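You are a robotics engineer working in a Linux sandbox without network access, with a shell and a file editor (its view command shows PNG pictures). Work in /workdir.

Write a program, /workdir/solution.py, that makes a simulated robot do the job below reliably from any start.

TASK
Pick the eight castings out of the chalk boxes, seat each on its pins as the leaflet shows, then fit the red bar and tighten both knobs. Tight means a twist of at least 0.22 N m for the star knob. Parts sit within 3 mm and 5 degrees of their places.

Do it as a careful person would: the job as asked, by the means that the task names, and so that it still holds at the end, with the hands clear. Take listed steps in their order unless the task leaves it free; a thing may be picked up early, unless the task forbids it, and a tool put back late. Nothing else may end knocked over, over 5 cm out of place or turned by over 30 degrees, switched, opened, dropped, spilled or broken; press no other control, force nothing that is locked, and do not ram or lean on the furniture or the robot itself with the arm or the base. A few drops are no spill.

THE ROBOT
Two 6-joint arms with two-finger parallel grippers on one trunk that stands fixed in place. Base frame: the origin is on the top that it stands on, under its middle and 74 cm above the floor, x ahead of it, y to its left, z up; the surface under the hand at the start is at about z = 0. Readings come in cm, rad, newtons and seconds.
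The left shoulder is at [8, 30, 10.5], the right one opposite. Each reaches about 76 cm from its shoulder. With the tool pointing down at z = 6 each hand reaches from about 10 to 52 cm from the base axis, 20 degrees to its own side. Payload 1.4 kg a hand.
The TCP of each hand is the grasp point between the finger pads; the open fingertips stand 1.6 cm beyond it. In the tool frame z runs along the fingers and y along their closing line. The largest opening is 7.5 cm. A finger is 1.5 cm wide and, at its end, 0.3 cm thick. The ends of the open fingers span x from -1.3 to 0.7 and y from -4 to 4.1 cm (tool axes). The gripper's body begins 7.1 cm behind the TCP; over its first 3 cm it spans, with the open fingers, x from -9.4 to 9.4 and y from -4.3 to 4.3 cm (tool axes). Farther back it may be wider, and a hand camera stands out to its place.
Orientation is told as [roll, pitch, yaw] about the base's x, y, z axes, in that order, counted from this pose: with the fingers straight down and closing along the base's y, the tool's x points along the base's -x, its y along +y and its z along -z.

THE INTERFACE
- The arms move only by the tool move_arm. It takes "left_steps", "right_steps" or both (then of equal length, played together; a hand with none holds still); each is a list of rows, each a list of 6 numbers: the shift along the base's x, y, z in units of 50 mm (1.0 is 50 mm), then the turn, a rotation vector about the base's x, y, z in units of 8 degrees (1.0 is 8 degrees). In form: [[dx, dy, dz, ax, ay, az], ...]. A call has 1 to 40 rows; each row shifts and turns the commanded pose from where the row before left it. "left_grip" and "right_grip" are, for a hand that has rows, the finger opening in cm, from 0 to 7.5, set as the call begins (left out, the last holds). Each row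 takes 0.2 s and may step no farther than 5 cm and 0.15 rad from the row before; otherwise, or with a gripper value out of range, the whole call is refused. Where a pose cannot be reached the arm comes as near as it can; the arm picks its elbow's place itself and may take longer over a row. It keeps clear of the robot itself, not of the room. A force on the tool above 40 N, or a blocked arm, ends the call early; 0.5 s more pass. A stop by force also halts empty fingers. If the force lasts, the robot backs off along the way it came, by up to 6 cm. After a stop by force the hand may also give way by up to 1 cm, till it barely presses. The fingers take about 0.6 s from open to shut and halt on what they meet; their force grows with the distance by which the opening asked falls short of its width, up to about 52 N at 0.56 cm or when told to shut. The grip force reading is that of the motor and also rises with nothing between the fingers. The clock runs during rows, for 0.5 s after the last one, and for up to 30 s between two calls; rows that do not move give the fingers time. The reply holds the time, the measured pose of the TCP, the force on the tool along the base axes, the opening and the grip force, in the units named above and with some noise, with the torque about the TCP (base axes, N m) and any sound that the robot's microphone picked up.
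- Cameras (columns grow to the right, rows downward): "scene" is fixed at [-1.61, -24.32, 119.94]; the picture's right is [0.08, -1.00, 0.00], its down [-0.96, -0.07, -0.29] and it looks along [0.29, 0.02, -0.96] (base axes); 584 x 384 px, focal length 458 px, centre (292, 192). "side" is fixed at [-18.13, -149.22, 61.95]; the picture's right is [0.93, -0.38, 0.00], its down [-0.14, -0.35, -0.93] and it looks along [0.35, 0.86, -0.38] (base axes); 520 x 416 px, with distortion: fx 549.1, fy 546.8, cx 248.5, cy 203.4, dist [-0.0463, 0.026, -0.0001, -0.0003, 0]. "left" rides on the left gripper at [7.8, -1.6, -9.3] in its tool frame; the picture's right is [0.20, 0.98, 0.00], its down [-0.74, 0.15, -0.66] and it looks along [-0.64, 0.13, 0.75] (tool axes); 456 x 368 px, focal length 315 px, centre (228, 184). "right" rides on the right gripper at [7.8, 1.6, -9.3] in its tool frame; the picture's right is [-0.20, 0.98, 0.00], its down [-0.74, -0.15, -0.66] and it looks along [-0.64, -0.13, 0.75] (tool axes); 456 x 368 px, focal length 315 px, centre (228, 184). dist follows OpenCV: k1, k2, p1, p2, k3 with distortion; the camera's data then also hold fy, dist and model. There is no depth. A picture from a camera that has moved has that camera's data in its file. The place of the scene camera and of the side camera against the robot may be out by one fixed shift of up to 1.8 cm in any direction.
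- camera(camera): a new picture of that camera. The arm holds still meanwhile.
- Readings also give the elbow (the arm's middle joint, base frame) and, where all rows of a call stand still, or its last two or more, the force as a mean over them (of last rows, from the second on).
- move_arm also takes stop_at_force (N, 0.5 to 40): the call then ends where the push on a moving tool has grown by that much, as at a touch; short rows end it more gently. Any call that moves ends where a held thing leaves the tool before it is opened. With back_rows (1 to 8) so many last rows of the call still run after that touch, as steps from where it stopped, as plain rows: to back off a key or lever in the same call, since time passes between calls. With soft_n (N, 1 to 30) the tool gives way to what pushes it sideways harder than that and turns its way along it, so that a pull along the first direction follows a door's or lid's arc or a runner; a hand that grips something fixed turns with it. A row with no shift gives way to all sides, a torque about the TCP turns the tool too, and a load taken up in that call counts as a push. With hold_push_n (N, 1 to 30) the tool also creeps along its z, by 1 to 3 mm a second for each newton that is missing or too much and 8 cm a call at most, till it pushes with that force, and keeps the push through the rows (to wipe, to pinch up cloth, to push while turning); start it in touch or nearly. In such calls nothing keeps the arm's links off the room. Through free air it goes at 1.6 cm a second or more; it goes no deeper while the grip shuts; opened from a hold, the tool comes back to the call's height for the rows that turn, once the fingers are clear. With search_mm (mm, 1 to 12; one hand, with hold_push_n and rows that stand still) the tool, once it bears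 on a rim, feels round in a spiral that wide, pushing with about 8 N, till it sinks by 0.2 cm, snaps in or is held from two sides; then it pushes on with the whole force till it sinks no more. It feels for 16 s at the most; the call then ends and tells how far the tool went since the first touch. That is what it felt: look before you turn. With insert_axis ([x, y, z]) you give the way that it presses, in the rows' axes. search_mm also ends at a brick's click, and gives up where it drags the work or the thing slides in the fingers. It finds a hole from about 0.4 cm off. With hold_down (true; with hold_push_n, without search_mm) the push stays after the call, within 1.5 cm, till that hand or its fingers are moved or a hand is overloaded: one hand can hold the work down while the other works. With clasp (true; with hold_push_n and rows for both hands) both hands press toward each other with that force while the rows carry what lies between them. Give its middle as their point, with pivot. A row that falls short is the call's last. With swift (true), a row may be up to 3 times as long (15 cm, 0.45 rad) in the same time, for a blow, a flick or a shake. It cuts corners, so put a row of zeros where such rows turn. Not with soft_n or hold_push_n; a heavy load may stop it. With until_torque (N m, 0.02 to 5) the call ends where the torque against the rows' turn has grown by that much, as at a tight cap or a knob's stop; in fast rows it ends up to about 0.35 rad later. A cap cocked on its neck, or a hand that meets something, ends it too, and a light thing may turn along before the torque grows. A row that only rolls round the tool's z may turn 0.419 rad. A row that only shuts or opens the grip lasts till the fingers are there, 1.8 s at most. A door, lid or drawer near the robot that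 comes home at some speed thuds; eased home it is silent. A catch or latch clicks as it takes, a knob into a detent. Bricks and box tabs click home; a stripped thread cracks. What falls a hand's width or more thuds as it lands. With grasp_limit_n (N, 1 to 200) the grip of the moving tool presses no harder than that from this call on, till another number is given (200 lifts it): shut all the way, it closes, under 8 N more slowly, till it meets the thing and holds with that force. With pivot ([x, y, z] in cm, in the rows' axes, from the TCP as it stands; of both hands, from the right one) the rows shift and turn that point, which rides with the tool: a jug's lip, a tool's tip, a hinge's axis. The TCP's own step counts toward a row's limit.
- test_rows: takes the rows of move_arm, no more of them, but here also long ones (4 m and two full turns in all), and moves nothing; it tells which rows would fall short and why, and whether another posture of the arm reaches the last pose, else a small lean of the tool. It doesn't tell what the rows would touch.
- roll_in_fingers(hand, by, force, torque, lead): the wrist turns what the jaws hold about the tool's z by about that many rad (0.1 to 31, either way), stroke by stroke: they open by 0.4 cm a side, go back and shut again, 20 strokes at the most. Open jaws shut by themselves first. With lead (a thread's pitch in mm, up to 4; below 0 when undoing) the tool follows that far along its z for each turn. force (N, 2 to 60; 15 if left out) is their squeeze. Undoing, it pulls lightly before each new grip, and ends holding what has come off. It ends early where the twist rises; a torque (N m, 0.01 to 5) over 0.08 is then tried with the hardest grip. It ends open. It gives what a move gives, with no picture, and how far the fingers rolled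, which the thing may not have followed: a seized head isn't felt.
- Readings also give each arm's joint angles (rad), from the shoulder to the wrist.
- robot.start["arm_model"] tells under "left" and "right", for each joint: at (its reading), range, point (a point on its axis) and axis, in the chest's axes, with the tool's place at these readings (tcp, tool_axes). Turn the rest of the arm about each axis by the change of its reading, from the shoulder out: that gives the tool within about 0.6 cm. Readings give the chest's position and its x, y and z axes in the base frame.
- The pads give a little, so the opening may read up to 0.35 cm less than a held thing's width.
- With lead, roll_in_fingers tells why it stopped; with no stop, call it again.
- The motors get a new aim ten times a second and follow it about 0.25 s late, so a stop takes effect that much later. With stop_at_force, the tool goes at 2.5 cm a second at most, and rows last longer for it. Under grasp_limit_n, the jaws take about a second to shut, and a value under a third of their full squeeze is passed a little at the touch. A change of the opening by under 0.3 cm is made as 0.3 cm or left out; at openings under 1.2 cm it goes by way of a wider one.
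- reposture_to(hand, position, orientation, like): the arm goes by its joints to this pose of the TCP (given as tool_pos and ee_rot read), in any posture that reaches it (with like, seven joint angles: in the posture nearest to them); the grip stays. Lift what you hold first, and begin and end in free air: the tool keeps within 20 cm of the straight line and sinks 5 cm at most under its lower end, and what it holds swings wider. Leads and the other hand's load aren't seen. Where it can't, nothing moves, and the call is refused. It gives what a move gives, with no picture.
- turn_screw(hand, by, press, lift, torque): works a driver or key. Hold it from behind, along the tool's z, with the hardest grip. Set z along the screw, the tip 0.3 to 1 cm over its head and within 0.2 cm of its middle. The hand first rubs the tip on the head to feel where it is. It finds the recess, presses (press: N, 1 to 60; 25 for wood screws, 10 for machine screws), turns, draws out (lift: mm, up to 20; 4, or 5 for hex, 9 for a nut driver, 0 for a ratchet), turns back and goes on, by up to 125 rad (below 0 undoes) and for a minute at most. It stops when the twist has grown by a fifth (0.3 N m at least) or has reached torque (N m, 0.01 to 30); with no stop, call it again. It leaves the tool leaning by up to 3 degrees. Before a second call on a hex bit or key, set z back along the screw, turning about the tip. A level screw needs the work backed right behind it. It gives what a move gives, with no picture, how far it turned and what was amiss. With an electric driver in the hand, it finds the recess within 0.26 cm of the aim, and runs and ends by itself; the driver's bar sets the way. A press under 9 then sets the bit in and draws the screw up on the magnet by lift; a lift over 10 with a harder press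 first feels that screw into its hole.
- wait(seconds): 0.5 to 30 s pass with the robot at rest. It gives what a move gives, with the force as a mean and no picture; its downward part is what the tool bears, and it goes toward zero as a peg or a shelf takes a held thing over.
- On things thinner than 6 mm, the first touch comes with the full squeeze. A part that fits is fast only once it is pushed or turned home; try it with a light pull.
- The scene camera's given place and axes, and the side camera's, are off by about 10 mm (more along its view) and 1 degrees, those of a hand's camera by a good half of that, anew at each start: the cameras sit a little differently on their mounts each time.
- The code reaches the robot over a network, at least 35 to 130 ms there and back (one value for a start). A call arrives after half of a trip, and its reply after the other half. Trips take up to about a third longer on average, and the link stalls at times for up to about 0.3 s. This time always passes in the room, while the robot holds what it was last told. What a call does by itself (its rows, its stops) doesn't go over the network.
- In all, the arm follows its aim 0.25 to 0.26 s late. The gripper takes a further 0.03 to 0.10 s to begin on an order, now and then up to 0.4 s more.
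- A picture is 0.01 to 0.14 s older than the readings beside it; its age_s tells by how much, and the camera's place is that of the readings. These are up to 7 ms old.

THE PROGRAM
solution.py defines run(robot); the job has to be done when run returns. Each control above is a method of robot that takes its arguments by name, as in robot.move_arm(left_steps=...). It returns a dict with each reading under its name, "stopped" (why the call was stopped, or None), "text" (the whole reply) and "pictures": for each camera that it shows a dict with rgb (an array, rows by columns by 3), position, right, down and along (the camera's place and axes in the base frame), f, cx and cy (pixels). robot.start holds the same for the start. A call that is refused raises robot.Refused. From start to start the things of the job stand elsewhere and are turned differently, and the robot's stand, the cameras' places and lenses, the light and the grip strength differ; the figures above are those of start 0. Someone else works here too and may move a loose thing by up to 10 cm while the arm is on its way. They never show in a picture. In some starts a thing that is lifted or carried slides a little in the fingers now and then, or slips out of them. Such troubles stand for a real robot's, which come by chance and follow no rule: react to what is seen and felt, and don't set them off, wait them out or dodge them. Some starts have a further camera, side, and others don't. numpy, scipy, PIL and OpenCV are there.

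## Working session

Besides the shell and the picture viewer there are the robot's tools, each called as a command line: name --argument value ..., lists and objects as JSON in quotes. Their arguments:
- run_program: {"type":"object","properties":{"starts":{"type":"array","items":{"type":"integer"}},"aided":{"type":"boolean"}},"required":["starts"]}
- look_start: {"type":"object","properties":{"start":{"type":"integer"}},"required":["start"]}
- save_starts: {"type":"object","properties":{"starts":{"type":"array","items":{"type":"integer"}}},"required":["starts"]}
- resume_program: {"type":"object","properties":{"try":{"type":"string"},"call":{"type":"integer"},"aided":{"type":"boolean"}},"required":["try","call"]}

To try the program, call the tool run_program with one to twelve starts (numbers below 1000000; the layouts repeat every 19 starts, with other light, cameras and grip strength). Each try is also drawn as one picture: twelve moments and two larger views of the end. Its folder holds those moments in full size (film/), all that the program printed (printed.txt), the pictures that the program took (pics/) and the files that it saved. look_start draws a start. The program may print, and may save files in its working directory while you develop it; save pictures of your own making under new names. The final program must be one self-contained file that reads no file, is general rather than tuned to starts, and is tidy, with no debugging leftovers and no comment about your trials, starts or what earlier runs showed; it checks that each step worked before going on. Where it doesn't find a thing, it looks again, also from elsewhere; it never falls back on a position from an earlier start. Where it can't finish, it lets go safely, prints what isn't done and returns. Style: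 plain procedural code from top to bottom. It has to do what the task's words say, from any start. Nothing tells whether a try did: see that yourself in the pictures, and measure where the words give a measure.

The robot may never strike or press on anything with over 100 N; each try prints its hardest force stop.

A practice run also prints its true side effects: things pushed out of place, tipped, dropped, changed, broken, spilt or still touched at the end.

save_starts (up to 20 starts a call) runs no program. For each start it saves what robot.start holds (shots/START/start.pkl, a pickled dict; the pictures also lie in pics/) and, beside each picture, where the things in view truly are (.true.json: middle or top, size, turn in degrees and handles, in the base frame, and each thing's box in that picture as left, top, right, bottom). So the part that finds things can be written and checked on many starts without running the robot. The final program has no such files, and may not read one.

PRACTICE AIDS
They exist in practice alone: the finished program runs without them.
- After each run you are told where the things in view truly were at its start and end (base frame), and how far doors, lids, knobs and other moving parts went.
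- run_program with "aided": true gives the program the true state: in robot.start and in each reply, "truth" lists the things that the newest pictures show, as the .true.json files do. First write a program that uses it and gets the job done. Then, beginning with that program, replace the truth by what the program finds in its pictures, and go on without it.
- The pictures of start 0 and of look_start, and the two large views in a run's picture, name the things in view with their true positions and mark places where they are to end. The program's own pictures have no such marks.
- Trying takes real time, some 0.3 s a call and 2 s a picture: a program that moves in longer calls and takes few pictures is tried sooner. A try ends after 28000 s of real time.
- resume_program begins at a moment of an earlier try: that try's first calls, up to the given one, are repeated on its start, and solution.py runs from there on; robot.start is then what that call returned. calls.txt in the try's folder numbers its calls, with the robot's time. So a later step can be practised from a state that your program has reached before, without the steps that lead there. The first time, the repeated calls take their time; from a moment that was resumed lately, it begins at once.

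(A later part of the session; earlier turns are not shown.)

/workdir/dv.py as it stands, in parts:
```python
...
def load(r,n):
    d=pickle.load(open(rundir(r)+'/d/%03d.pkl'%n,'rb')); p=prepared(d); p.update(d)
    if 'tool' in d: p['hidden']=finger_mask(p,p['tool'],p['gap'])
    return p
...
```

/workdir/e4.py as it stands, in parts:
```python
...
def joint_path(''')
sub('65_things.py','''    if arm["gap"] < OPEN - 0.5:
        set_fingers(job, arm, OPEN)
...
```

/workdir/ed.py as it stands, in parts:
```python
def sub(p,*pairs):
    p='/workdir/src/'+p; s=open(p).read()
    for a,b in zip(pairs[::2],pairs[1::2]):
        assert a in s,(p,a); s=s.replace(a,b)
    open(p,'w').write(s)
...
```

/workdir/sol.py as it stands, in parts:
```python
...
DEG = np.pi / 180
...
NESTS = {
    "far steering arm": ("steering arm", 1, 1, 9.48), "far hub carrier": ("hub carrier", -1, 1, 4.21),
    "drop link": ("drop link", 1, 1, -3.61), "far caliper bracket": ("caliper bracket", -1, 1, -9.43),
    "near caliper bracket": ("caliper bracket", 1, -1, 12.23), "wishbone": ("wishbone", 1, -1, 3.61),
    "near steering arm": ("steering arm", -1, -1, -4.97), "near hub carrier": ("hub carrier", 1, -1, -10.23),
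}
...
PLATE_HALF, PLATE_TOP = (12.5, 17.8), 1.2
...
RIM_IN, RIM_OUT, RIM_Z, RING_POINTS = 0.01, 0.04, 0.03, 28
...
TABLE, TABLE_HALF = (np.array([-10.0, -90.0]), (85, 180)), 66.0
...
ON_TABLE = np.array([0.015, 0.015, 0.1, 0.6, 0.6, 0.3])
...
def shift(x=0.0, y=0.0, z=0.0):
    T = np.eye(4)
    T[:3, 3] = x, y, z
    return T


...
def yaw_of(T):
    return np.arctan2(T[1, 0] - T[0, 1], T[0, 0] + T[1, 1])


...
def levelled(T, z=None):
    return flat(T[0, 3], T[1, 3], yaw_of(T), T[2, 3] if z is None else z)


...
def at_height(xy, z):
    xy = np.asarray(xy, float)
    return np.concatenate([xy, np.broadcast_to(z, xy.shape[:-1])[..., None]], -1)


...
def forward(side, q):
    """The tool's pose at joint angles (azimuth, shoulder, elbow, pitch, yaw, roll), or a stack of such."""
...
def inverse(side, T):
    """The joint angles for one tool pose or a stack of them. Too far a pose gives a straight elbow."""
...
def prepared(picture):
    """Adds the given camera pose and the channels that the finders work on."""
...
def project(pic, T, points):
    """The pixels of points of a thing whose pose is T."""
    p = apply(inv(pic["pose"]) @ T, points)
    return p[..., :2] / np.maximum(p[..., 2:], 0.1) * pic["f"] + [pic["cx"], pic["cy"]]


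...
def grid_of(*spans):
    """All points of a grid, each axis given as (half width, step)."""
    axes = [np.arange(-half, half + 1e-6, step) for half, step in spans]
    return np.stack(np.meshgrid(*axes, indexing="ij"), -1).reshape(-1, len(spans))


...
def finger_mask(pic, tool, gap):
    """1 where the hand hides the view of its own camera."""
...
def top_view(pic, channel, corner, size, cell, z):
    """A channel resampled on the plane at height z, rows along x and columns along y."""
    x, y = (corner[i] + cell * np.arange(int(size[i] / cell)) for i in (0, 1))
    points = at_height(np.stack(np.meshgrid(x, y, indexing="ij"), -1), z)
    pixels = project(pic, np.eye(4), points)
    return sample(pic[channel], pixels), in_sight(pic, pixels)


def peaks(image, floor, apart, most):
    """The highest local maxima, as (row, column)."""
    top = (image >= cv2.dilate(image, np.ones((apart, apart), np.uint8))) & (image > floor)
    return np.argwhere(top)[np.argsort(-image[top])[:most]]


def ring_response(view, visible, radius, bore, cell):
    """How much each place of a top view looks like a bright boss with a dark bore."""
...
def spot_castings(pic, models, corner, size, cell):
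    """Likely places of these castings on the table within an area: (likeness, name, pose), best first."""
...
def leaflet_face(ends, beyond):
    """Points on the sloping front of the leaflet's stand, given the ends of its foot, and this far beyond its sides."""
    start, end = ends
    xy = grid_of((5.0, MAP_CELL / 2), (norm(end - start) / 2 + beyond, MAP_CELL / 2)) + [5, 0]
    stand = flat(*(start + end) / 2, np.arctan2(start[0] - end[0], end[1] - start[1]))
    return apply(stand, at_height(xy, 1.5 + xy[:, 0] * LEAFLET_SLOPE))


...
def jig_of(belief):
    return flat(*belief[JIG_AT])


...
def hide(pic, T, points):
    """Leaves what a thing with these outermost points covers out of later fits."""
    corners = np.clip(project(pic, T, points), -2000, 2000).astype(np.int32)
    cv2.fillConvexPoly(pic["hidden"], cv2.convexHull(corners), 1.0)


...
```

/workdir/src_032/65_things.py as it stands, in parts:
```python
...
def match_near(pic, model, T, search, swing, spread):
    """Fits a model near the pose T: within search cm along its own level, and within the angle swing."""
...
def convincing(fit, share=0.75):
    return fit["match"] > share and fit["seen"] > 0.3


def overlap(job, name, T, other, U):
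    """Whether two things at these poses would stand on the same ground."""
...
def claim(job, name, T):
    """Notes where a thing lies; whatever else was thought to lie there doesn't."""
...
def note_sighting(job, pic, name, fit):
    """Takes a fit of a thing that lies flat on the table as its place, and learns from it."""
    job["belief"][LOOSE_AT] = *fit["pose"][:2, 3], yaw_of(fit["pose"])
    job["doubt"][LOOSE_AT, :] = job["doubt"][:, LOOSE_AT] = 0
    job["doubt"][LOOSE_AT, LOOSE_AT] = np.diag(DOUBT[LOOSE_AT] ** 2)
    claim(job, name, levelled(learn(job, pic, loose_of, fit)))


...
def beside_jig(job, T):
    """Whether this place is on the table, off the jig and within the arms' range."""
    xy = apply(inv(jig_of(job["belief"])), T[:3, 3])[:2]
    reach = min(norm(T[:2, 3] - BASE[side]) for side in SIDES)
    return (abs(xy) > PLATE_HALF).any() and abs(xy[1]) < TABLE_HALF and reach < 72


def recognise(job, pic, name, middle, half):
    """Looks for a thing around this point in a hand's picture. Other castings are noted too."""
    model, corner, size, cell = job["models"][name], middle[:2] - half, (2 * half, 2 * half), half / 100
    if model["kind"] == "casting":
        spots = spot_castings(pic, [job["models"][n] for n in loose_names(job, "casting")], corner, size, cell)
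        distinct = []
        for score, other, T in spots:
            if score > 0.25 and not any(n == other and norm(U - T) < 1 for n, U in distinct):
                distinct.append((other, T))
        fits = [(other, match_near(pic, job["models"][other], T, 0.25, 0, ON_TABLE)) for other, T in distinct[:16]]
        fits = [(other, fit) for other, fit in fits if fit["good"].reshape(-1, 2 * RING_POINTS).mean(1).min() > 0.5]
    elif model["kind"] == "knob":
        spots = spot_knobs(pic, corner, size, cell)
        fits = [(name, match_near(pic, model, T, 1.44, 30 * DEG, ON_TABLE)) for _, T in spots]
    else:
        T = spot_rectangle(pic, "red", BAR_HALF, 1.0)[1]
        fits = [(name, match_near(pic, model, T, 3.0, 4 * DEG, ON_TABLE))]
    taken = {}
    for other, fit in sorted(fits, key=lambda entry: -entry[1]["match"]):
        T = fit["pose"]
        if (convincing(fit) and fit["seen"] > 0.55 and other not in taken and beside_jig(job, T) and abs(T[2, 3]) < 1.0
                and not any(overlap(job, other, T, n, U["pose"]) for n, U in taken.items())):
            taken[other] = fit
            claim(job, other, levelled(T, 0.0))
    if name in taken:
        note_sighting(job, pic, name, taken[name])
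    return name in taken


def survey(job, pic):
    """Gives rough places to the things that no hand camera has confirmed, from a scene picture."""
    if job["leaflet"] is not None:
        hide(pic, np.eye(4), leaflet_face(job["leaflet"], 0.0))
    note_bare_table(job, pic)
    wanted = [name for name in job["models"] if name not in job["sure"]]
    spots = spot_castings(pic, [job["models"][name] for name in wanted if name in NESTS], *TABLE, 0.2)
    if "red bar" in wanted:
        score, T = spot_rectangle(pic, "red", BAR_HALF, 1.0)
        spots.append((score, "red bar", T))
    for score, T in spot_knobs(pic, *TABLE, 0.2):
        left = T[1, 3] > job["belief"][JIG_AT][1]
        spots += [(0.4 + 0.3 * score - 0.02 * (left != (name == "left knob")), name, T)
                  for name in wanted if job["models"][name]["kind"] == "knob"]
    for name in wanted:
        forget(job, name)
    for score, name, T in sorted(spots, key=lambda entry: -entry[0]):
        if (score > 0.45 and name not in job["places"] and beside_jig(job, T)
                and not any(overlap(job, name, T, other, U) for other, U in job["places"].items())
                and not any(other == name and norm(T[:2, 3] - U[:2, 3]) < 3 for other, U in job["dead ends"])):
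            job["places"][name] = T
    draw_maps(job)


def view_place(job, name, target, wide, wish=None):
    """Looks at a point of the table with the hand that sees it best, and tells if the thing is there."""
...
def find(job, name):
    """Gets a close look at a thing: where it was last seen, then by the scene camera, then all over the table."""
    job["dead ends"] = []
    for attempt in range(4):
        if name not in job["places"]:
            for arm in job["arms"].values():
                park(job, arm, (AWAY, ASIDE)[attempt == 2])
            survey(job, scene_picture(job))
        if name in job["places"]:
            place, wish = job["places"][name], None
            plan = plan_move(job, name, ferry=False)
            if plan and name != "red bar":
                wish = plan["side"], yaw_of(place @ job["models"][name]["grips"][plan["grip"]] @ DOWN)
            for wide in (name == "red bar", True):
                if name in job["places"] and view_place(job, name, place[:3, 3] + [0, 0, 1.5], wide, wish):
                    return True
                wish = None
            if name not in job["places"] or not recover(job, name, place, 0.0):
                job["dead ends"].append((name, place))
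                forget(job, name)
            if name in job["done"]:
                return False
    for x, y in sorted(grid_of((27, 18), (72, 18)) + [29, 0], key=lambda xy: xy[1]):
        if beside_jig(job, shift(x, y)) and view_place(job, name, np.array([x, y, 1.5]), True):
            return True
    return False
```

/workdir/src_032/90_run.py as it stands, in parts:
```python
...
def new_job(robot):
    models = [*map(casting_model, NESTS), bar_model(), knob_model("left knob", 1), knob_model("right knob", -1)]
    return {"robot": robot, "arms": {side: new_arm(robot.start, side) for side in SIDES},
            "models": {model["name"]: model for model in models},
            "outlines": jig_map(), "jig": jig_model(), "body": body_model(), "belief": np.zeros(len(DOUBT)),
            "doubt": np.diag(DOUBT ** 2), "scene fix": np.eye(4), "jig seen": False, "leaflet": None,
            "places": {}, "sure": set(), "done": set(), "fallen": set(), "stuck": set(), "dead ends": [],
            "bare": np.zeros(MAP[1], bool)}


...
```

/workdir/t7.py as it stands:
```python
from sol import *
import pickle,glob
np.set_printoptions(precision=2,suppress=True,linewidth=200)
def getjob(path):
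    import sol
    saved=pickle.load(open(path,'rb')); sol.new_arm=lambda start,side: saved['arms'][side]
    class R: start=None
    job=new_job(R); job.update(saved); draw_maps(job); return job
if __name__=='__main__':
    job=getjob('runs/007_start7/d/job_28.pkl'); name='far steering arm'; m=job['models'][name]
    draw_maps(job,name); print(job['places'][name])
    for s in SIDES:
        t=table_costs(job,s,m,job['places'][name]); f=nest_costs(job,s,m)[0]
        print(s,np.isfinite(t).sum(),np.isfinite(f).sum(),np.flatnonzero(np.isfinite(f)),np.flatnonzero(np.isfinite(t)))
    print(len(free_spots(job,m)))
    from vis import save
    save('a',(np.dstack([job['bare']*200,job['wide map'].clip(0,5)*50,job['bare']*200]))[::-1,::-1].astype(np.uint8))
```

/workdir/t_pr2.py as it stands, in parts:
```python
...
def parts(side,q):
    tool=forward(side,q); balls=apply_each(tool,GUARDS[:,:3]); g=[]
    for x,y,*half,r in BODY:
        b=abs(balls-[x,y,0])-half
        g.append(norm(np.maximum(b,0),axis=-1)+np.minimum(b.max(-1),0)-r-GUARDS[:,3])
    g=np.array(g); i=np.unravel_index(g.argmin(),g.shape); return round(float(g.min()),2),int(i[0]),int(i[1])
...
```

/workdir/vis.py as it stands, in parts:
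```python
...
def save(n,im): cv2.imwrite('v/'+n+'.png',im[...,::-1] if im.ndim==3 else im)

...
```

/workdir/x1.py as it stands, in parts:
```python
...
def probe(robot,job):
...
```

View /workdir/runs/032_start300/film.png

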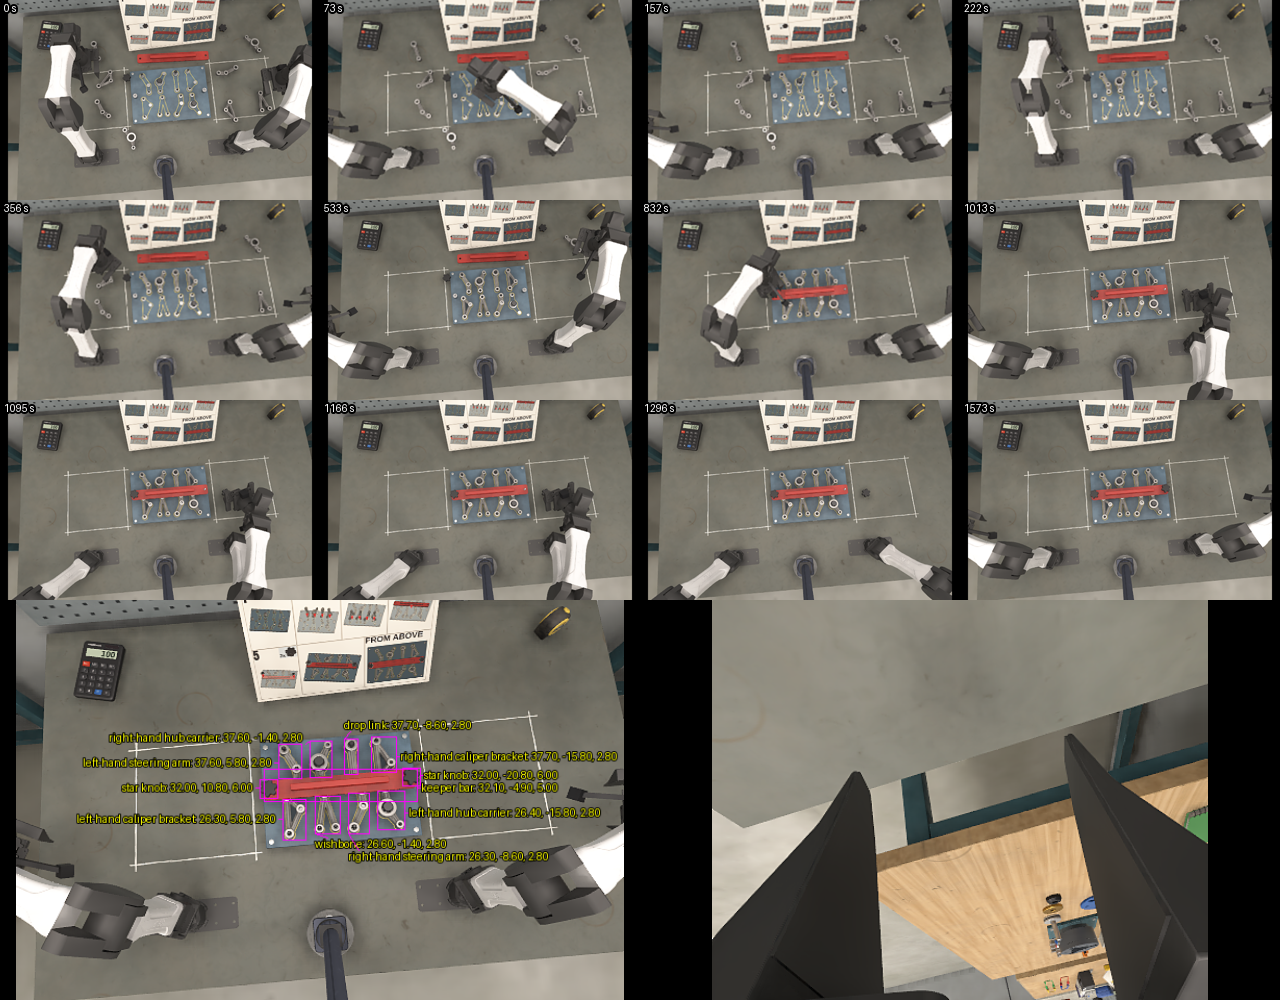

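```bash
cd /workdir; cat > t_300.py <<'E'
from t_pr2 import *
mv=pickle.load(open('runs/032_start300/d/moves.pkl','rb')); n=0
for k,(s,q0,path,q,cmd,t) in enumerate(mv):
    if s=='right' and abs(forward(s,q)[0,3]-28)<5 and q[1]<-.3:
        n+=1
        if n<9 or n>100: print(k,'BARRED' if np.allclose(q,cmd) else 'ok',len(path),'reached',parts(s,q),np.degrees(q).round(0),forward(s,q)[:3,3],'end',parts(s,path[-1]),np.degrees(path[-1]).round(0),'cmd',parts(s,cmd)[0])
old=pickle.load(open('runs/008_start3/d/probe.pkl','rb'))
for az,z,lean,yaw,P_,t in old:
    if az==0 and yaw%30==0 and abs(yaw)<70 and 'fall' in t:
        k=int(re.search(r'\(row (\d+)',t).group(1))-1; q=inverse('left',P_[k]); print(z,lean,yaw,'r',32-k,parts('left',q),np.degrees(q).round(0),t.split('(')[1][:50])
E
python t_300.py | cut -c1-220
```

```text
258 BARRED 28 reached (0.86, 2, 9) [-16. -42. 152.  31.  21.  21.] [ 27.33 -31.44   6.46] end (0.15, 2, 9) [-15. -43. 154.  31.  20.  20.] cmd 0.86
259 ok 3 reached (0.69, 2, 9) [-16. -44. 154.  29.  19.  19.] [ 27.27 -31.63   5.93] end (0.15, 2, 9) [-15. -43. 154.  31.  20.  20.] cmd 0.3
260 ok 6 reached (1.46, 2, 9) [-16. -37. 158.  21.  23.  21.] [ 27.93 -31.21   3.19] end (1.25, 2, 9) [-16. -37. 158.  22.  23.  22.] cmd 1.17
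261 ok 4 reached (2.64, 2, 9) [-14. -31. 159.  13.  22.  20.] [ 29.2  -30.88   1.91] end (2.46, 2, 9) [-14. -32. 159.  14.  22.  20.] cmd 2.08
262 BARRED 8 reached (0.51, 2, 9) [-21. -43. 156.  29.  26.  25.] [ 26.74 -31.85   5.21] end (-0.83, 2, 9) [-24. -46. 154.  37.  28.  28.] cmd 0.51
263 BARRED 20 reached (0.51, 2, 9) [-21. -43. 156.  29.  26.  25.] [ 26.71 -31.86   5.23] end (12.15, 2, 1) [ -8.  -2. 114.  70.   1. -71.] cmd 0.51
264 BARRED 19 reached (0.52, 2, 9) [-21. -43. 156.  29.  26.  25.] [ 26.72 -31.87   5.24] end (8.43, 2, 0) [ 10. -20. 111.  84.  -6. -44.] cmd 0.52
265 BARRED 24 reached (0.53, 2, 9) [-21. -43. 156.  29.  26.  25.] [ 26.73 -31.87   5.26] end (13.41, 2, 3) [ -4.  -4. 105.  81.   1. -91.] cmd 0.53
376 BARRED 15 reached (0.89, 2, 9) [-21. -44. 154.  30.  27.  25.] [ 27.05 -31.91   6.18] end (9.29, 2, 4) [ -5.   7. 110.  65.   1. -12.] cmd 0.89
377 BARRED 14 reached (0.89, 2, 9) [-21. -43. 154.  30.  27.  25.] [ 27.05 -31.92   6.19] end (11.61, 2, 9) [  0.   1. 110.  71.   1.  43.] cmd 0.89
378 BARRED 19 reached (0.9, 2, 9) [-21. -43. 154.  30.  27.  25.] [ 27.05 -31.92   6.19] end (8.99, 2, 0) [  9. -19. 109.  85.  -6. -44.] cmd 0.9
379 BARRED 24 reached (0.9, 2, 9) [-21. -43. 154.  30.  27.  25.] [ 27.05 -31.92   6.19] end (13.8, 2, 3) [ -4.  -3. 104.  81.   1. -91.] cmd 0.9
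380 BARRED 17 reached (0.9, 2, 9) [-21. -43. 154.  30.  27.  25.] [ 27.05 -31.92   6.19] end (11.62, 2, 4) [ -4.  -3. 104.  81.   1. -31.] cmd 0.9
381 BARRED 14 reached (0.9, 2, 9) [-21. -43. 154.  30.  27.  25.] [ 27.05 -31.92   6.19] end (11.14, 2, 9) [ -3.  -2. 103.  81.   1.  28.] cmd 0.9
382 BARRED 17 reached (0.9, 2, 9) [-21. -43. 154.  30.  27.  25.] [ 27.05 -31.92   6.19] end (13.93, 2, 8) [ -2.  -3. 104.  81.   1.  87.] cmd 0.9
2.0 -24 -60 r 10 (-0.22, 0, 4) [-31.  -4. 143.  62.  11. -27.] row 23: the arm would meet the robot's body; short
2.0 -24 -30 r 11 (-0.58, 0, 4) [-15.   3. 136.  64.   6. -14.] row 22: the arm would meet the robot's body; short
2.0 -24 0 r 11 (0.04, 0, 4) [  0.   5. 134.  65.   0.  -0.] row 22: the arm would meet the robot's body; short
2.0 -24 30 r 7 (-3.56, 0, 9) [ 18.  -5. 144.  64.  -5.  11.] row 26: the arm would meet the robot's body; short
2.0 -24 60 r 8 (-1.83, 0, 5) [ 35.  -8. 146.  63. -10.  23.] row 25: the arm would meet the robot's body; short
2.0 -8 -60 r 10 (-1.0, 0, 1) [-23. -22. 149.  60.   5. -36.] row 23: the arm would meet the robot's body; short
2.0 -8 -30 r 14 (-0.73, 0, 4) [-10.  -7. 138.  57.   3. -20.] row 19: the arm would meet the robot's body; short
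2.0 -8 0 r 14 (-0.74, 0, 4) [  0.  -6. 137.  57.   0.  -0.] row 19: the arm would meet the robot's body; short
2.0 -8 30 r 8 (-4.98, 0, 9) [ 14. -23. 149.  61.  -2.  16.] row 25: the arm would meet the robot's body; short
2.0 -8 60 r 10 (-1.0, 0, 6) [ 23. -22. 149.  60.  -5.  36.] row 23: the arm would meet the robot's body; short
2.0 8 -60 r 12 (0.0, 0, 1) [ -8. -32. 150.  56.  -6. -52.] row 21: the arm would meet the robot's body; short
2.0 8 -30 r 16 (-0.73, 0, 4) [ -3. -19. 144.  48.  -4. -26.] row 17: the arm would meet the robot's body; short
2.0 8 0 r 17 (-0.64, 0, 4) [  0. -16. 142.  46.   0.  -0.] row 16: the arm would meet the robot's body; short
2.0 8 30 r 11 (-4.25, 0, 9) [  5. -34. 151.  55.   3.  25.] row 22: the arm would meet the robot's body; short
2.0 8 60 r 12 (0.0, 0, 6) [  8. -32. 150.  56.   6.  52.] row 21: the arm would meet the robot's body; short
2.0 24 -60 r 12 (-0.78, 0, 1) [ 13. -40. 154.  58. -23. -71.] row 21: the arm would meet the robot's body; short
2.0 24 -30 r 17 (-0.73, 0, 4) [  5. -32. 152.  40. -14. -33.] row 16: the arm would meet the robot's body; short
2.0 24 0 r 19 (-0.48, 0, 4) [  0. -29. 151.  34.   0.  -0.] row 14: the arm would meet the robot's body; short
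2.0 24 30 r 11 (-3.54, 0, 9) [ -9. -52. 158.  56.  15.  37.] row 22: the arm would meet the robot's body; short
2.0 24 60 r 13 (0.22, 0, 6) [-12. -37. 153.  56.  23.  70.] row 20: the arm would meet the robot's body; short
2.0 44 -60 r 12 (-2.2, 1, 4) [  43.  -30.  155.   67.  -43. -108.] row 21: the arm would meet the robot's body; short
2.0 44 -30 r 17 (-1.2, 1, 4) [ 23. -49. 163.  36. -34. -44.] row 16: the arm would meet the robot's body; short
2.0 44 0 r 19 (-1.41, 0, 4) [  0. -55. 166.  24.   0.  -0.] row 14: the arm would meet the robot's body; short
2.0 44 30 r 16 (-2.2, 1, 9) [-26. -52. 163.  41.  35.  46.] row 17: the arm would meet the robot's body; short
2.0 44 60 r 12 (-2.2, 1, 9) [-43. -30. 155.  67.  43. 108.] row 21: the arm would meet the robot's body; short
8.0 -24 -60 r 9 (-1.0, 0, 0) [-33. -13. 135.  80.  11. -25.] row 24: the arm would meet the robot's body; short
8.0 -24 -30 r 32 (21.1, 0, 4) [ -7.  41.  67.  94.   9. -21.] row 1: joint 4 at its end 
8.0 -24 0 r 32 (21.56, 0, 4) [ 0. 45. 61. 98.  0. -0.] row 1: joint 4 at its end 
8.0 -24 30 r 32 (21.1, 0, 9) [ 7. 41. 67. 94. -9. 21.] row 1: joint 4 at its end 
8.0 -24 60 r 10 (-0.13, 0, 5) [ 31. -11. 134.  79. -11.  27.] row 23: the arm would meet the robot's body; short
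8.0 -8 -60 r 10 (-0.77, 0, 0) [-23. -26. 137.  76.   5. -36.] row 23: the arm would meet the robot's body; short
8.0 -8 -30 r 10 (0.73, 0, 4) [-12. -22. 134.  75.   2. -18.] row 23: the arm would meet the robot's body; short
8.0 -8 0 r 10 (0.72, 0, 4) [  0. -20. 133.  75.   0.  -0.] row 23: the arm would meet the robot's body; short
8.0 -8 30 r 8 (-0.74, 0, 6) [ 14. -27. 137.  77.  -2.  16.] row 25: the arm would meet the robot's body; short
8.0 -8 60 r 10 (-0.77, 0, 5) [ 23. -26. 137.  76.  -5.  36.] row 23: the arm would meet the robot's body; short
8.0 8 -60 r 11 (-0.7, 0, 1) [ -8. -37. 139.  73.  -6. -51.] row 22: the arm would meet the robot's body; short
8.0 8 -30 r 13 (-0.66, 0, 4) [ -4. -30. 136.  67.  -4. -26.] row 20: the arm would meet the robot's body; short
8.0 8 0 r 14 (-0.84, 0, 4) [  0. -27. 135.  65.   0.  -0.] row 19: the arm would meet the robot's body; short
8.0 8 30 r 8 (-1.98, 0, 6) [  6. -44. 141.  75.   3.  24.] row 25: the arm would meet the robot's body; short
8.0 8 60 r 11 (-0.7, 0, 6) [  8. -37. 139.  73.   6.  51.] row 22: the arm would meet the robot's body; short
8.0 24 -60 r 12 (-0.56, 0, 1) [ 13. -41. 140.  73. -23. -71.] row 21: the arm would meet the robot's body; short
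8.0 24 -30 r 15 (-1.74, 0, 4) [  6. -40. 141.  59. -14. -34.] row 18: the arm would meet the robot's body; short
8.0 24 0 r 18 (-1.02, 0, 4) [  0. -35. 139.  51.   0.  -0.] row 15: the arm would meet the robot's body; short
8.0 24 30 r 9 (-2.42, 0, 9) [-12. -56. 144.  73.  16.  39.] row 24: the arm would meet the robot's body; short
8.0 24 60 r 12 (-0.56, 0, 6) [-13. -41. 140.  73.  23.  71.] row 21: the arm would meet the robot's body; short
8.0 44 -60 r 13 (-0.41, 0, 1) [  40.  -33.  142.   80.  -43. -103.] row 20: the arm would meet the robot's body; short
8.0 44 -30 r 18 (-0.31, 0, 4) [ 21. -48. 149.  48. -33. -42.] row 15: the arm would meet the robot's body; short
8.0 44 0 r 21 (0.51, 0, 4) [  0. -48. 151.  33.   0.  -0.] row 12: the arm would meet the robot's body; short
8.0 44 30 r 12 (-3.06, 0, 9) [-42. -58. 149.  72.  41.  65.] row 21: the arm would meet the robot's body; short
8.0 44 60 r 13 (-0.41, 0, 6) [-40. -33. 142.  80.  43. 103.] row 20: the arm would meet the robot's body; short
```

```bash
cd /workdir; cat > t_318.py <<'E'
from t7 import *
def load(run,n):
    p=pickle.load(open('runs/%s/d/%03d.pkl'%(run,n),'rb')); return p
job=getjob('runs/032_start318/d/job_233.pkl')
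p=load('032_start318',65); print(p.keys())
E
python t_318.py; sed -n 1,45p src/20_edges.py; cat t_f3.py | head -30
```

```text
dict_keys(['position', 'right', 'down', 'along', 'f', 'cx', 'cy', 'age_s', 'rgb', 'given', 'pose', 'mauve', 'hidden', 'n', 'belief'])


# ---------------------------------------------------------------- pictures and edges

def prepared(picture):
    """Adds the given camera pose and the channels that the finders work on."""
    rgb = picture["rgb"].astype(np.float32)
    axes = Rotation.from_matrix(np.c_[picture["right"], picture["down"], picture["along"]])
    given = shift(*picture["position"])
    given[:3, :3] = axes.as_matrix()
    red, green, blue, shade = (cv2.GaussianBlur(np.log(channel + 30), (0, 0), 0.7)
                               for channel in (*cv2.split(rgb), rgb.mean(2)))
    return dict(picture, given=given, pose=given, colour=rgb, shade=shade, red=red - green, blue=blue - red,
                mauve=(red + blue) / 2 - green, hidden=np.zeros_like(shade))


def project(pic, T, points):
    """The pixels of points of a thing whose pose is T."""
    p = apply(inv(pic["pose"]) @ T, points)
    return p[..., :2] / np.maximum(p[..., 2:], 0.1) * pic["f"] + [pic["cx"], pic["cy"]]


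def on_plane(pic, camera, pixels, z):
    """Where the rays of these pixels meet the plane at height z, and how far off that is."""
    rays = at_height((pixels - [pic["cx"], pic["cy"]]) / pic["f"], 1.0) @ camera[:3, :3].T
    depth = (z - camera[2, 3]) / np.minimum(rays[..., 2], -1e-3)
    return camera[:2, 3] + rays[..., :2] * depth[..., None], depth


def sample(image, pixels):
    if not pixels.size:
        return np.zeros(pixels.shape[:-1], np.float32)
    uv = (pixels.reshape(-1, pixels.shape[-2], 2) - 0.5).astype(np.float32)
    values = [cv2.remap(image, uv[i:i + 30000], None, cv2.INTER_LINEAR, borderMode=cv2.BORDER_REPLICATE)
              for i in range(0, len(uv), 30000)]
    return np.concatenate(values).reshape(pixels.shape[:-1] + image.shape[2:])


def in_sight(pic, pixels):
    rows, columns = pic["hidden"].shape
    inside = ((pixels > 2) & (pixels < [columns - 2, rows - 2])).all(-1)
    return inside & (sample(pic["hidden"], pixels) < 0.5)


def edge_points(points, along, brighter):
import sol,t7,sys,time
from sol import *
np.set_printoptions(precision=2,suppress=True,linewidth=190)
sol.note_bare_table=lambda *a:None; sol.scene_picture=lambda job:None
job=t7.getjob('runs/026_start280/d/job_68.pkl')
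n='far caliper bracket'; model=job['models'][n]
for T in (flat(10.67,-36.47,73.3*DEG),flat(12.16,-32.92,55.1*DEG),flat(13.5,-36.5,93*DEG)):
    job['places'][n]=T; print('POSE',apply(T,at_height(model['bosses'][:,:2],0))[:,:2].ravel(), plan_move(job,n) is not None, plan_move(job,n,LEAST_SPARE) is not None)
    draw_maps(job,n)
    G,W,C=all_round_grips(model)
    for side in SIDES:
        skews=np.array([shift(z=0.8)@turn(x,0,z)@shift(z=-0.8) for x,z in SKEWS])
        picks=np.argwhere((T@G[:,None]@skews)[...,2,2]<-0.3)
        poses=T@G[picks[:,0]]@skews[picks[:,1]]; w=W[picks[:,0]]
        l0,l1,l2=[leeway(job,side,p) for p in (poses,backed(poses,4.),shift(z=5.)@poses)]
        room=room_costs(job,poses,w+1.2+.5*(picks[:,1]>0),6)
        ok=np.isfinite(room)&(np.minimum(l0,l1)>-.035)
        print(side,len(poses),'reach',(np.minimum(l0,l1)>-.035).sum(),'room',np.isfinite(room).sum(),'both',ok.sum())
        for k in sorted(np.flatnonzero(ok),key=lambda k:-min(l0[k],l1[k],.05)*100+room[k]*.3+C[picks[k,0]]*.3+(picks[k,1]>0))[:7]:
            q=joints_for(job,side,poses[k][None])
            print('   tcp',poses[k,:3,3],'z',poses[k,:3,2],'skew',picks[k,1],'w %.1f C %.1f room %.1f'%(w[k],C[picks[k,0]],room[k]),'lee',np.array([l0[k],l1[k],l2[k]])*100,'gap',body_gap(side,q),q[0])
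```

```bash
cd /workdir; cat > t_318.py <<'E'
from t7 import *
from vis import save
def load(run,n):
    p=pickle.load(open('runs/%s/d/%03d.pkl'%(run,n),'rb')); return dict(prepared(p),pose=p['pose'],hidden=p['hidden'])
job=getjob('runs/032_start318/d/job_233.pkl')
for n in (1,65,66,67,68,106):
    p=load('032_start318',n); p['pose']=job['scene fix']@p['given']
    sp=spot_castings(p,[job['models']['wishbone']],*TABLE,0.2)
    print(n,[(round(float(s),2),T[:2,3].round(1).tolist(),int(yaw_of(T)/DEG)) for s,_,T in sp])
p=load('032_start318',106)
uv=project(p,np.eye(4),np.array([[44.2,-52.9,2.]]))[0].astype(int); print(uv,p['hidden'][uv[1],uv[0]])
im=p['rgb'].copy(); im[p['hidden']>0]//=2
crop=cv2.resize(im[max(0,uv[1]-50):uv[1]+50,max(0,uv[0]-50):uv[0]+50],None,fx=5,fy=5,interpolation=cv2.INTER_CUBIC)
big=cv2.resize(im,(int(im.shape[1]*crop.shape[0]/im.shape[0]),crop.shape[0]))
save('m',np.hstack([big,crop]))
E
python t_318.py | cut -c1-260
```

```text
1 [(0.41, [9.7, -7.7], -126), (0.36, [27.2, 10.9], 19), (0.36, [10.1, -16.4], -82), (0.36, [11.9, -8.7], -100), (0.35, [25.9, 13.1], 47), (0.34, [22.3, 14.4], 90)]
65 [(0.42, [18.1, 13.5], 76), (0.39, [12.7, 5.3], -142), (0.36, [18.1, 9.8], 40), (0.36, [31.7, -27.1], -103), (0.36, [31.8, -27.2], -102), (0.33, [20.1, 14.0], 116)]
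66 [(0.38, [12.7, 5.4], -143), (0.36, [31.8, -27.2], -102), (0.36, [31.8, -27.2], -103), (0.35, [10.5, 2.7], -133), (0.35, [24.0, 4.5], -71), (0.34, [22.1, 4.1], -93)]
67 [(0.36, [31.8, -27.2], -103), (0.36, [11.5, 2.0], -119), (0.36, [31.8, -27.2], -102), (0.35, [34.1, -27.2], -77), (0.34, [25.8, 5.5], -47), (0.33, [31.8, -25.0], 102)]
68 [(0.39, [24.5, -17.7], -50), (0.37, [12.2, 1.7], -111), (0.37, [31.8, -27.2], -103), (0.37, [31.8, -27.2], -102), (0.36, [22.4, 14.5], 90), (0.35, [24.9, 13.8], 61)]
106 [(0.36, [32.3, -33.4], 108), (0.35, [30.4, -28.5], -67), (0.34, [34.1, -27.2], -76), (0.33, [31.8, -25.0], 102), (0.32, [28.0, -29.0], -88), (0.32, [31.8, -27.2], -103)]
[328 110] 0.0
```

View /workdir/v/m.png

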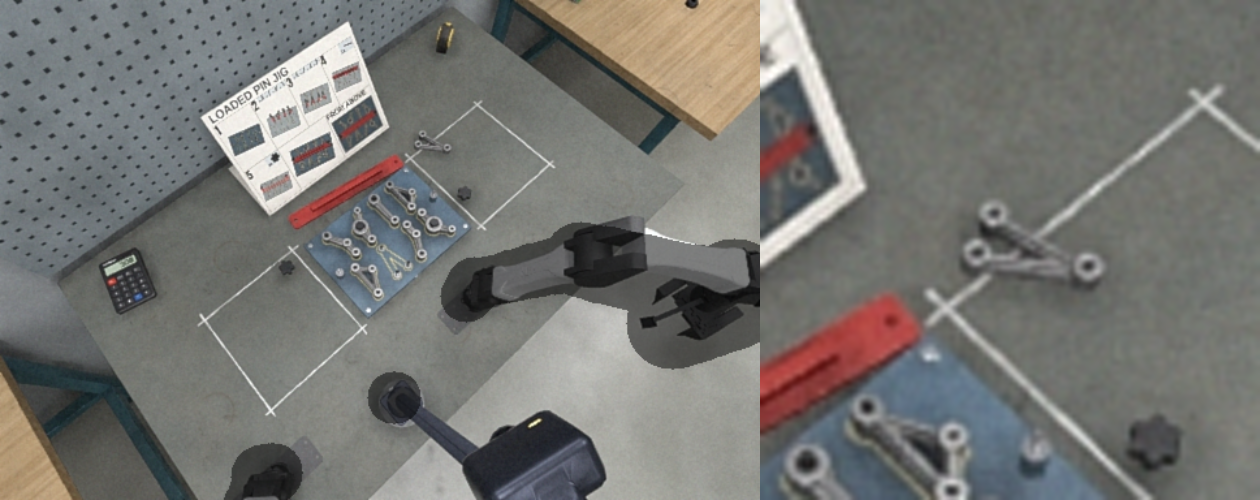

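```bash
cd /workdir; cat > t_318b.py <<'E'
from t7 import *
from vis import save
def load(run,n):
    p=pickle.load(open('runs/%s/d/%03d.pkl'%(run,n),'rb')); return dict(prepared(p),pose=p['pose'],hidden=p['hidden'])
job=getjob('runs/032_start318/d/job_233.pkl'); m=job['models']['wishbone']
p=load('032_start318',106); p['pose']=job['scene fix']@p['given']; hide(p,np.eye(4),leaflet_face(job['leaflet'],0.))
print(p['pose'][:3,3],p['f'])
print([(round(float(s),2),T[:2,3].round(1).tolist(),int(yaw_of(T)/DEG)) for s,_,T in spot_castings(p,[m],np.array([34.,-63]),(20,20),0.2)])
print([(round(float(s),2),T[:2,3].round(1).tolist(),int(yaw_of(T)/DEG)) for s,_,T in spot_castings(p,[m],*TABLE,0.2)])
view,vis=top_view(p,'shade',*TABLE,0.2,2.0)
for b in m['bosses'][:2]:
    r=ring_response(view,vis,b[2],b[3],0.2); pk=peaks(r,0.03,7,2000); xy=TABLE[0]+0.2*pk
    near=np.flatnonzero(norm(xy-[44.2,-52.9],axis=1)<7); print(len(pk),[(int(i),xy[i].round(1).tolist(),round(float(r[tuple(pk[i])]),2)) for i in near], 'at 60:',r[tuple(pk[59])])
im=np.dstack([np.clip((view-4.2)*200,0,255)*vis]*3).astype(np.uint8)
for a,b in pk[:60]: cv2.circle(im,(int(b),int(a)),5,(255,0,0),1)
save('m',im[::-1,::-1].copy())
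E
python t_318b.py | cut -c1-360
```

```text
[ -2.155   6.265 111.   ] 350.3
[(0.47, [44.4, -53.8], 28), (0.47, [44.5, -53.8], 26), (0.34, [42.9, -52.0], 54), (0.27, [42.9, -56.6], -153), (0.24, [44.9, -56.2], 0), (0.24, [44.9, -56.2], 0)]
[(0.36, [32.3, -33.4], 108), (0.35, [30.4, -28.5], -67), (0.34, [34.1, -27.2], -76), (0.33, [31.8, -25.0], 102), (0.32, [28.0, -29.0], -88), (0.32, [31.8, -27.2], -103)]
105 [(31, [39.6, -56.2], 0.06), (69, [43.2, -53.4], 0.04), (83, [47.6, -54.2], 0.03), (88, [42.2, -51.8], 0.03)] at 60: 0.039143085
62 [(25, [39.6, -56.2], 0.06), (29, [45.8, -50.8], 0.05), (30, [47.6, -54.2], 0.05)] at 60: 0.030451775
```

View /workdir/v/m.png

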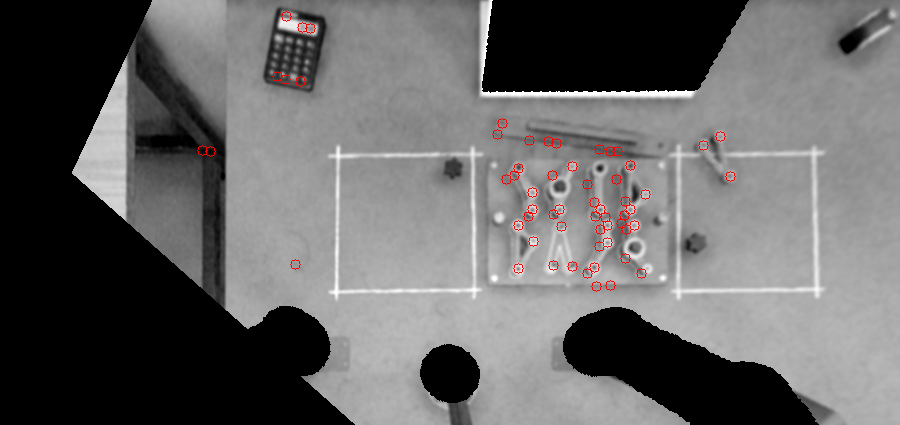

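```bash
cd /workdir; cat ed.py; cat > p33.py <<'E'
from ed import *
sub('65_things.py','''        fits = [(other, match_near(pic, job["models"][other], T, 0.25, 0, ON_TABLE)) for other, T in distinct[:16]]
        fits = [(other, fit) for other, fit in fits if fit["good"].reshape(-1, 2 * RING_POINTS).mean(1).min() > 0.5]
''','''        fits = [(other, match_near(pic, job["models"][other], T, 0.25, 0, ON_TABLE)) for other, T in distinct[:16]]
''','''    taken = {}
    for other, fit in sorted(fits, key=lambda entry: -entry[1]["match"]):
        T = fit["pose"]
        if (convincing(fit) and fit["seen"] > 0.55 and other not in taken and beside_jig(job, T) and abs(T[2, 3]) < 1.0
                and not any(overlap(job, other, T, n, U["pose"]) for n, U in taken.items())):
            taken[other] = fit
            claim(job, other, levelled(T, 0.0))
    if name in taken:
        note_sighting(job, pic, name, taken[name])
    return name in taken
''','''    taken, parts = {}, []
    for other, fit in sorted(fits, key=lambda entry: -entry[1]["match"]):
        T, bosses = fit["pose"], fit["good"].reshape(-1, 2 * RING_POINTS).mean(1) if other in NESTS else [1.0]
        if not (convincing(fit) and beside_jig(job, T) and abs(T[2, 3]) < 1.0):
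            continue
        if fit["seen"] <= 0.55 or min(bosses) <= 0.5:
            parts += [T] * (other == name)
        elif other not in taken and not any(overlap(job, other, T, n, U["pose"]) for n, U in taken.items()):
            taken[other] = fit
            claim(job, other, levelled(T, 0.0))
    job["glimpses"] = [T for T in parts if not any(overlap(job, name, T, n, job["places"][n]) for n in job["sure"])]
    if name in taken:
        note_sighting(job, pic, name, taken[name])
    return name in taken
''','''"""Looks for a thing around this point in a hand's picture. Other castings are noted too."""''',
'''"""Looks for a thing around this point in a hand's picture. Other castings are noted too.

    Where only a part of it shows, that is noted as a glimpse.
    """''',
'''    wanted = [name for name in job["models"] if name not in job["sure"]]
''','''    hide(pic, jig_of(job["belief"]), at_height(grid_of((1, 2), (1, 2)) * np.subtract(PLATE_HALF, 1.5), 0.0))
    wanted = [name for name in job["models"] if name not in job["sure"]]
''','''        if beside_jig(job, shift(x, y)) and view_place(job, name, np.array([x, y, 1.5]), True):
            return True
''','''        job["glimpses"] = []
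        if beside_jig(job, shift(x, y)) and view_place(job, name, np.array([x, y, 1.5]), True):
            return True
        if any(view_place(job, name, np.r_[T[:2, 3], 1.5], False) for T in job["glimpses"][:1]):
            return True
''')
sub('90_run.py','''"dead ends": [],
            "bare"''','''"dead ends": [],
            "glimpses": [], "bare"''')
E
python p33.py; ./build.sh; cat > t_318c.py <<'E'
from t7 import *
import re,copy
def load(run,n):
    p=pickle.load(open('runs/%s/d/%03d.pkl'%(run,n),'rb')); q=dict(prepared(p),pose=p['pose'])
    if 'hidden' in p: q['hidden']=p['hidden']
    else: q['hidden']=finger_mask(q,p['tool'],p['gap'])
    return q
job=getjob('runs/032_start318/d/job_233.pkl'); job['dead ends']=[]
for n in (1,65,66,67,68,106,107,108,109):
    p=load('032_start318',n); p['pose']=job['scene fix']@p['given']; survey(job,p)
    print(n,job['places'].get('wishbone',np.zeros((4,4)))[:2,3])
L=open('runs/032_start318/log.txt').read().split('\n'); n=None
for l in L[607:700]:
    m=re.search(r'look #(\d+)',l)
    if m: n=int(m.group(1))
    m=re.search(r'recognise +wishbone \[(.*?)\] (\d+)',l)
    if m:
        j=getjob('runs/032_start318/d/job_233.pkl'); t=np.array(m.group(1).split(),float)
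        r=recognise(j,load('032_start318',n),'wishbone',t,int(m.group(2))); print(n,t,r,[T[:2,3] for T in j['glimpses']])
E
python t_318c.py | cut -c1-200; ls shots | head -50 | tr '\n' ' '; ls t*.py | tr '\n' ' '
```

```text
def sub(p,*pairs):
    p='/workdir/src/'+p; s=open(p).read()
    for a,b in zip(pairs[::2],pairs[1::2]):
        assert a in s,(p,a); s=s.replace(a,b)
    open(p,'w').write(s)
def func(p,name,new):
    import re
    p='/workdir/src/'+p; s=open(p).read()
    m=re.search(r'^def %s\(.*?(?=^def |^# -----|\Z)'%name,s,re.S|re.M); assert m,(p,name)
    tail=s[m.end():]
    s=s[:m.start()]+(new.strip('\n')+('\n\n\n' if tail else '\n') if new else '')+tail
    open(p,'w').write(s)
1 [ 44.44 -53.79]
65 [ 44.44 -53.79]
66 [ 44.44 -53.79]
67 [ 44.44 -53.79]
68 [ 44.46 -53.84]
106 [ 44.44 -53.79]
107 [ 44.44 -53.79]
108 [0. 0.]
109 [0. 0.]
69 [  2.  -72.    1.5] False []
70 [ 20.  -72.    1.5] False []
71 [ 38.  -72.    1.5] False []
72 [ 56.  -72.    1.5] False []
73 [  2.  -54.    1.5] False []
74 [ 20.  -54.    1.5] False []
75 [ 38.  -54.    1.5] False [array([ 43.32, -53.25])]
76 [ 56.  -54.    1.5] False [array([ 43.51, -53.22])]
77 [  2.  -36.    1.5] False []
78 [ 56.  -36.    1.5] False []
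79 [  2.  -18.    1.5] False []
80 [ 56.  -18.    1.5] False []
81 [2.  0.  1.5] False []
82 [20.   0.   1.5] False []
0 1 10 11 12 13 14 15 16 17 18 2 3 4 5 6 7 8 9 t7.py t_243.py t_243b.py t_292.py t_300.py t_318.py t_318b.py t_318c.py t_all.py t_app.py t_bias.py t_bo.py t_body.py t_c107.py t_cal.py t_cases.py t_ch.py t_chroma.py t_col.py t_dist.py t_ev.py t_f2.py t_f3.py t_f4.py t_fall.py t_foot.py t_fr.py t_hand.py t_k.py t_kall.py t_kc.py t_kh.py t_kh2.py t_knob.py t_kpix.py t_kr.py t_kr2.py t_kr3.py t_kraw.py t_ks.py t_ks2.py t_ks3.py t_kz.py t_lall.py t_lall2.py t_load.py t_loc.py t_mv.py t_near.py t_onjig.py t_plain.py t_plan.py t_pr.py t_pr2.py t_probe.py t_probe2.py t_r2.py t_rand.py t_right.py t_sc2.py t_scene.py t_show.py t_sk.py t_sw.py t_sw2.py t_v.py t_wb.py truth.py 
```

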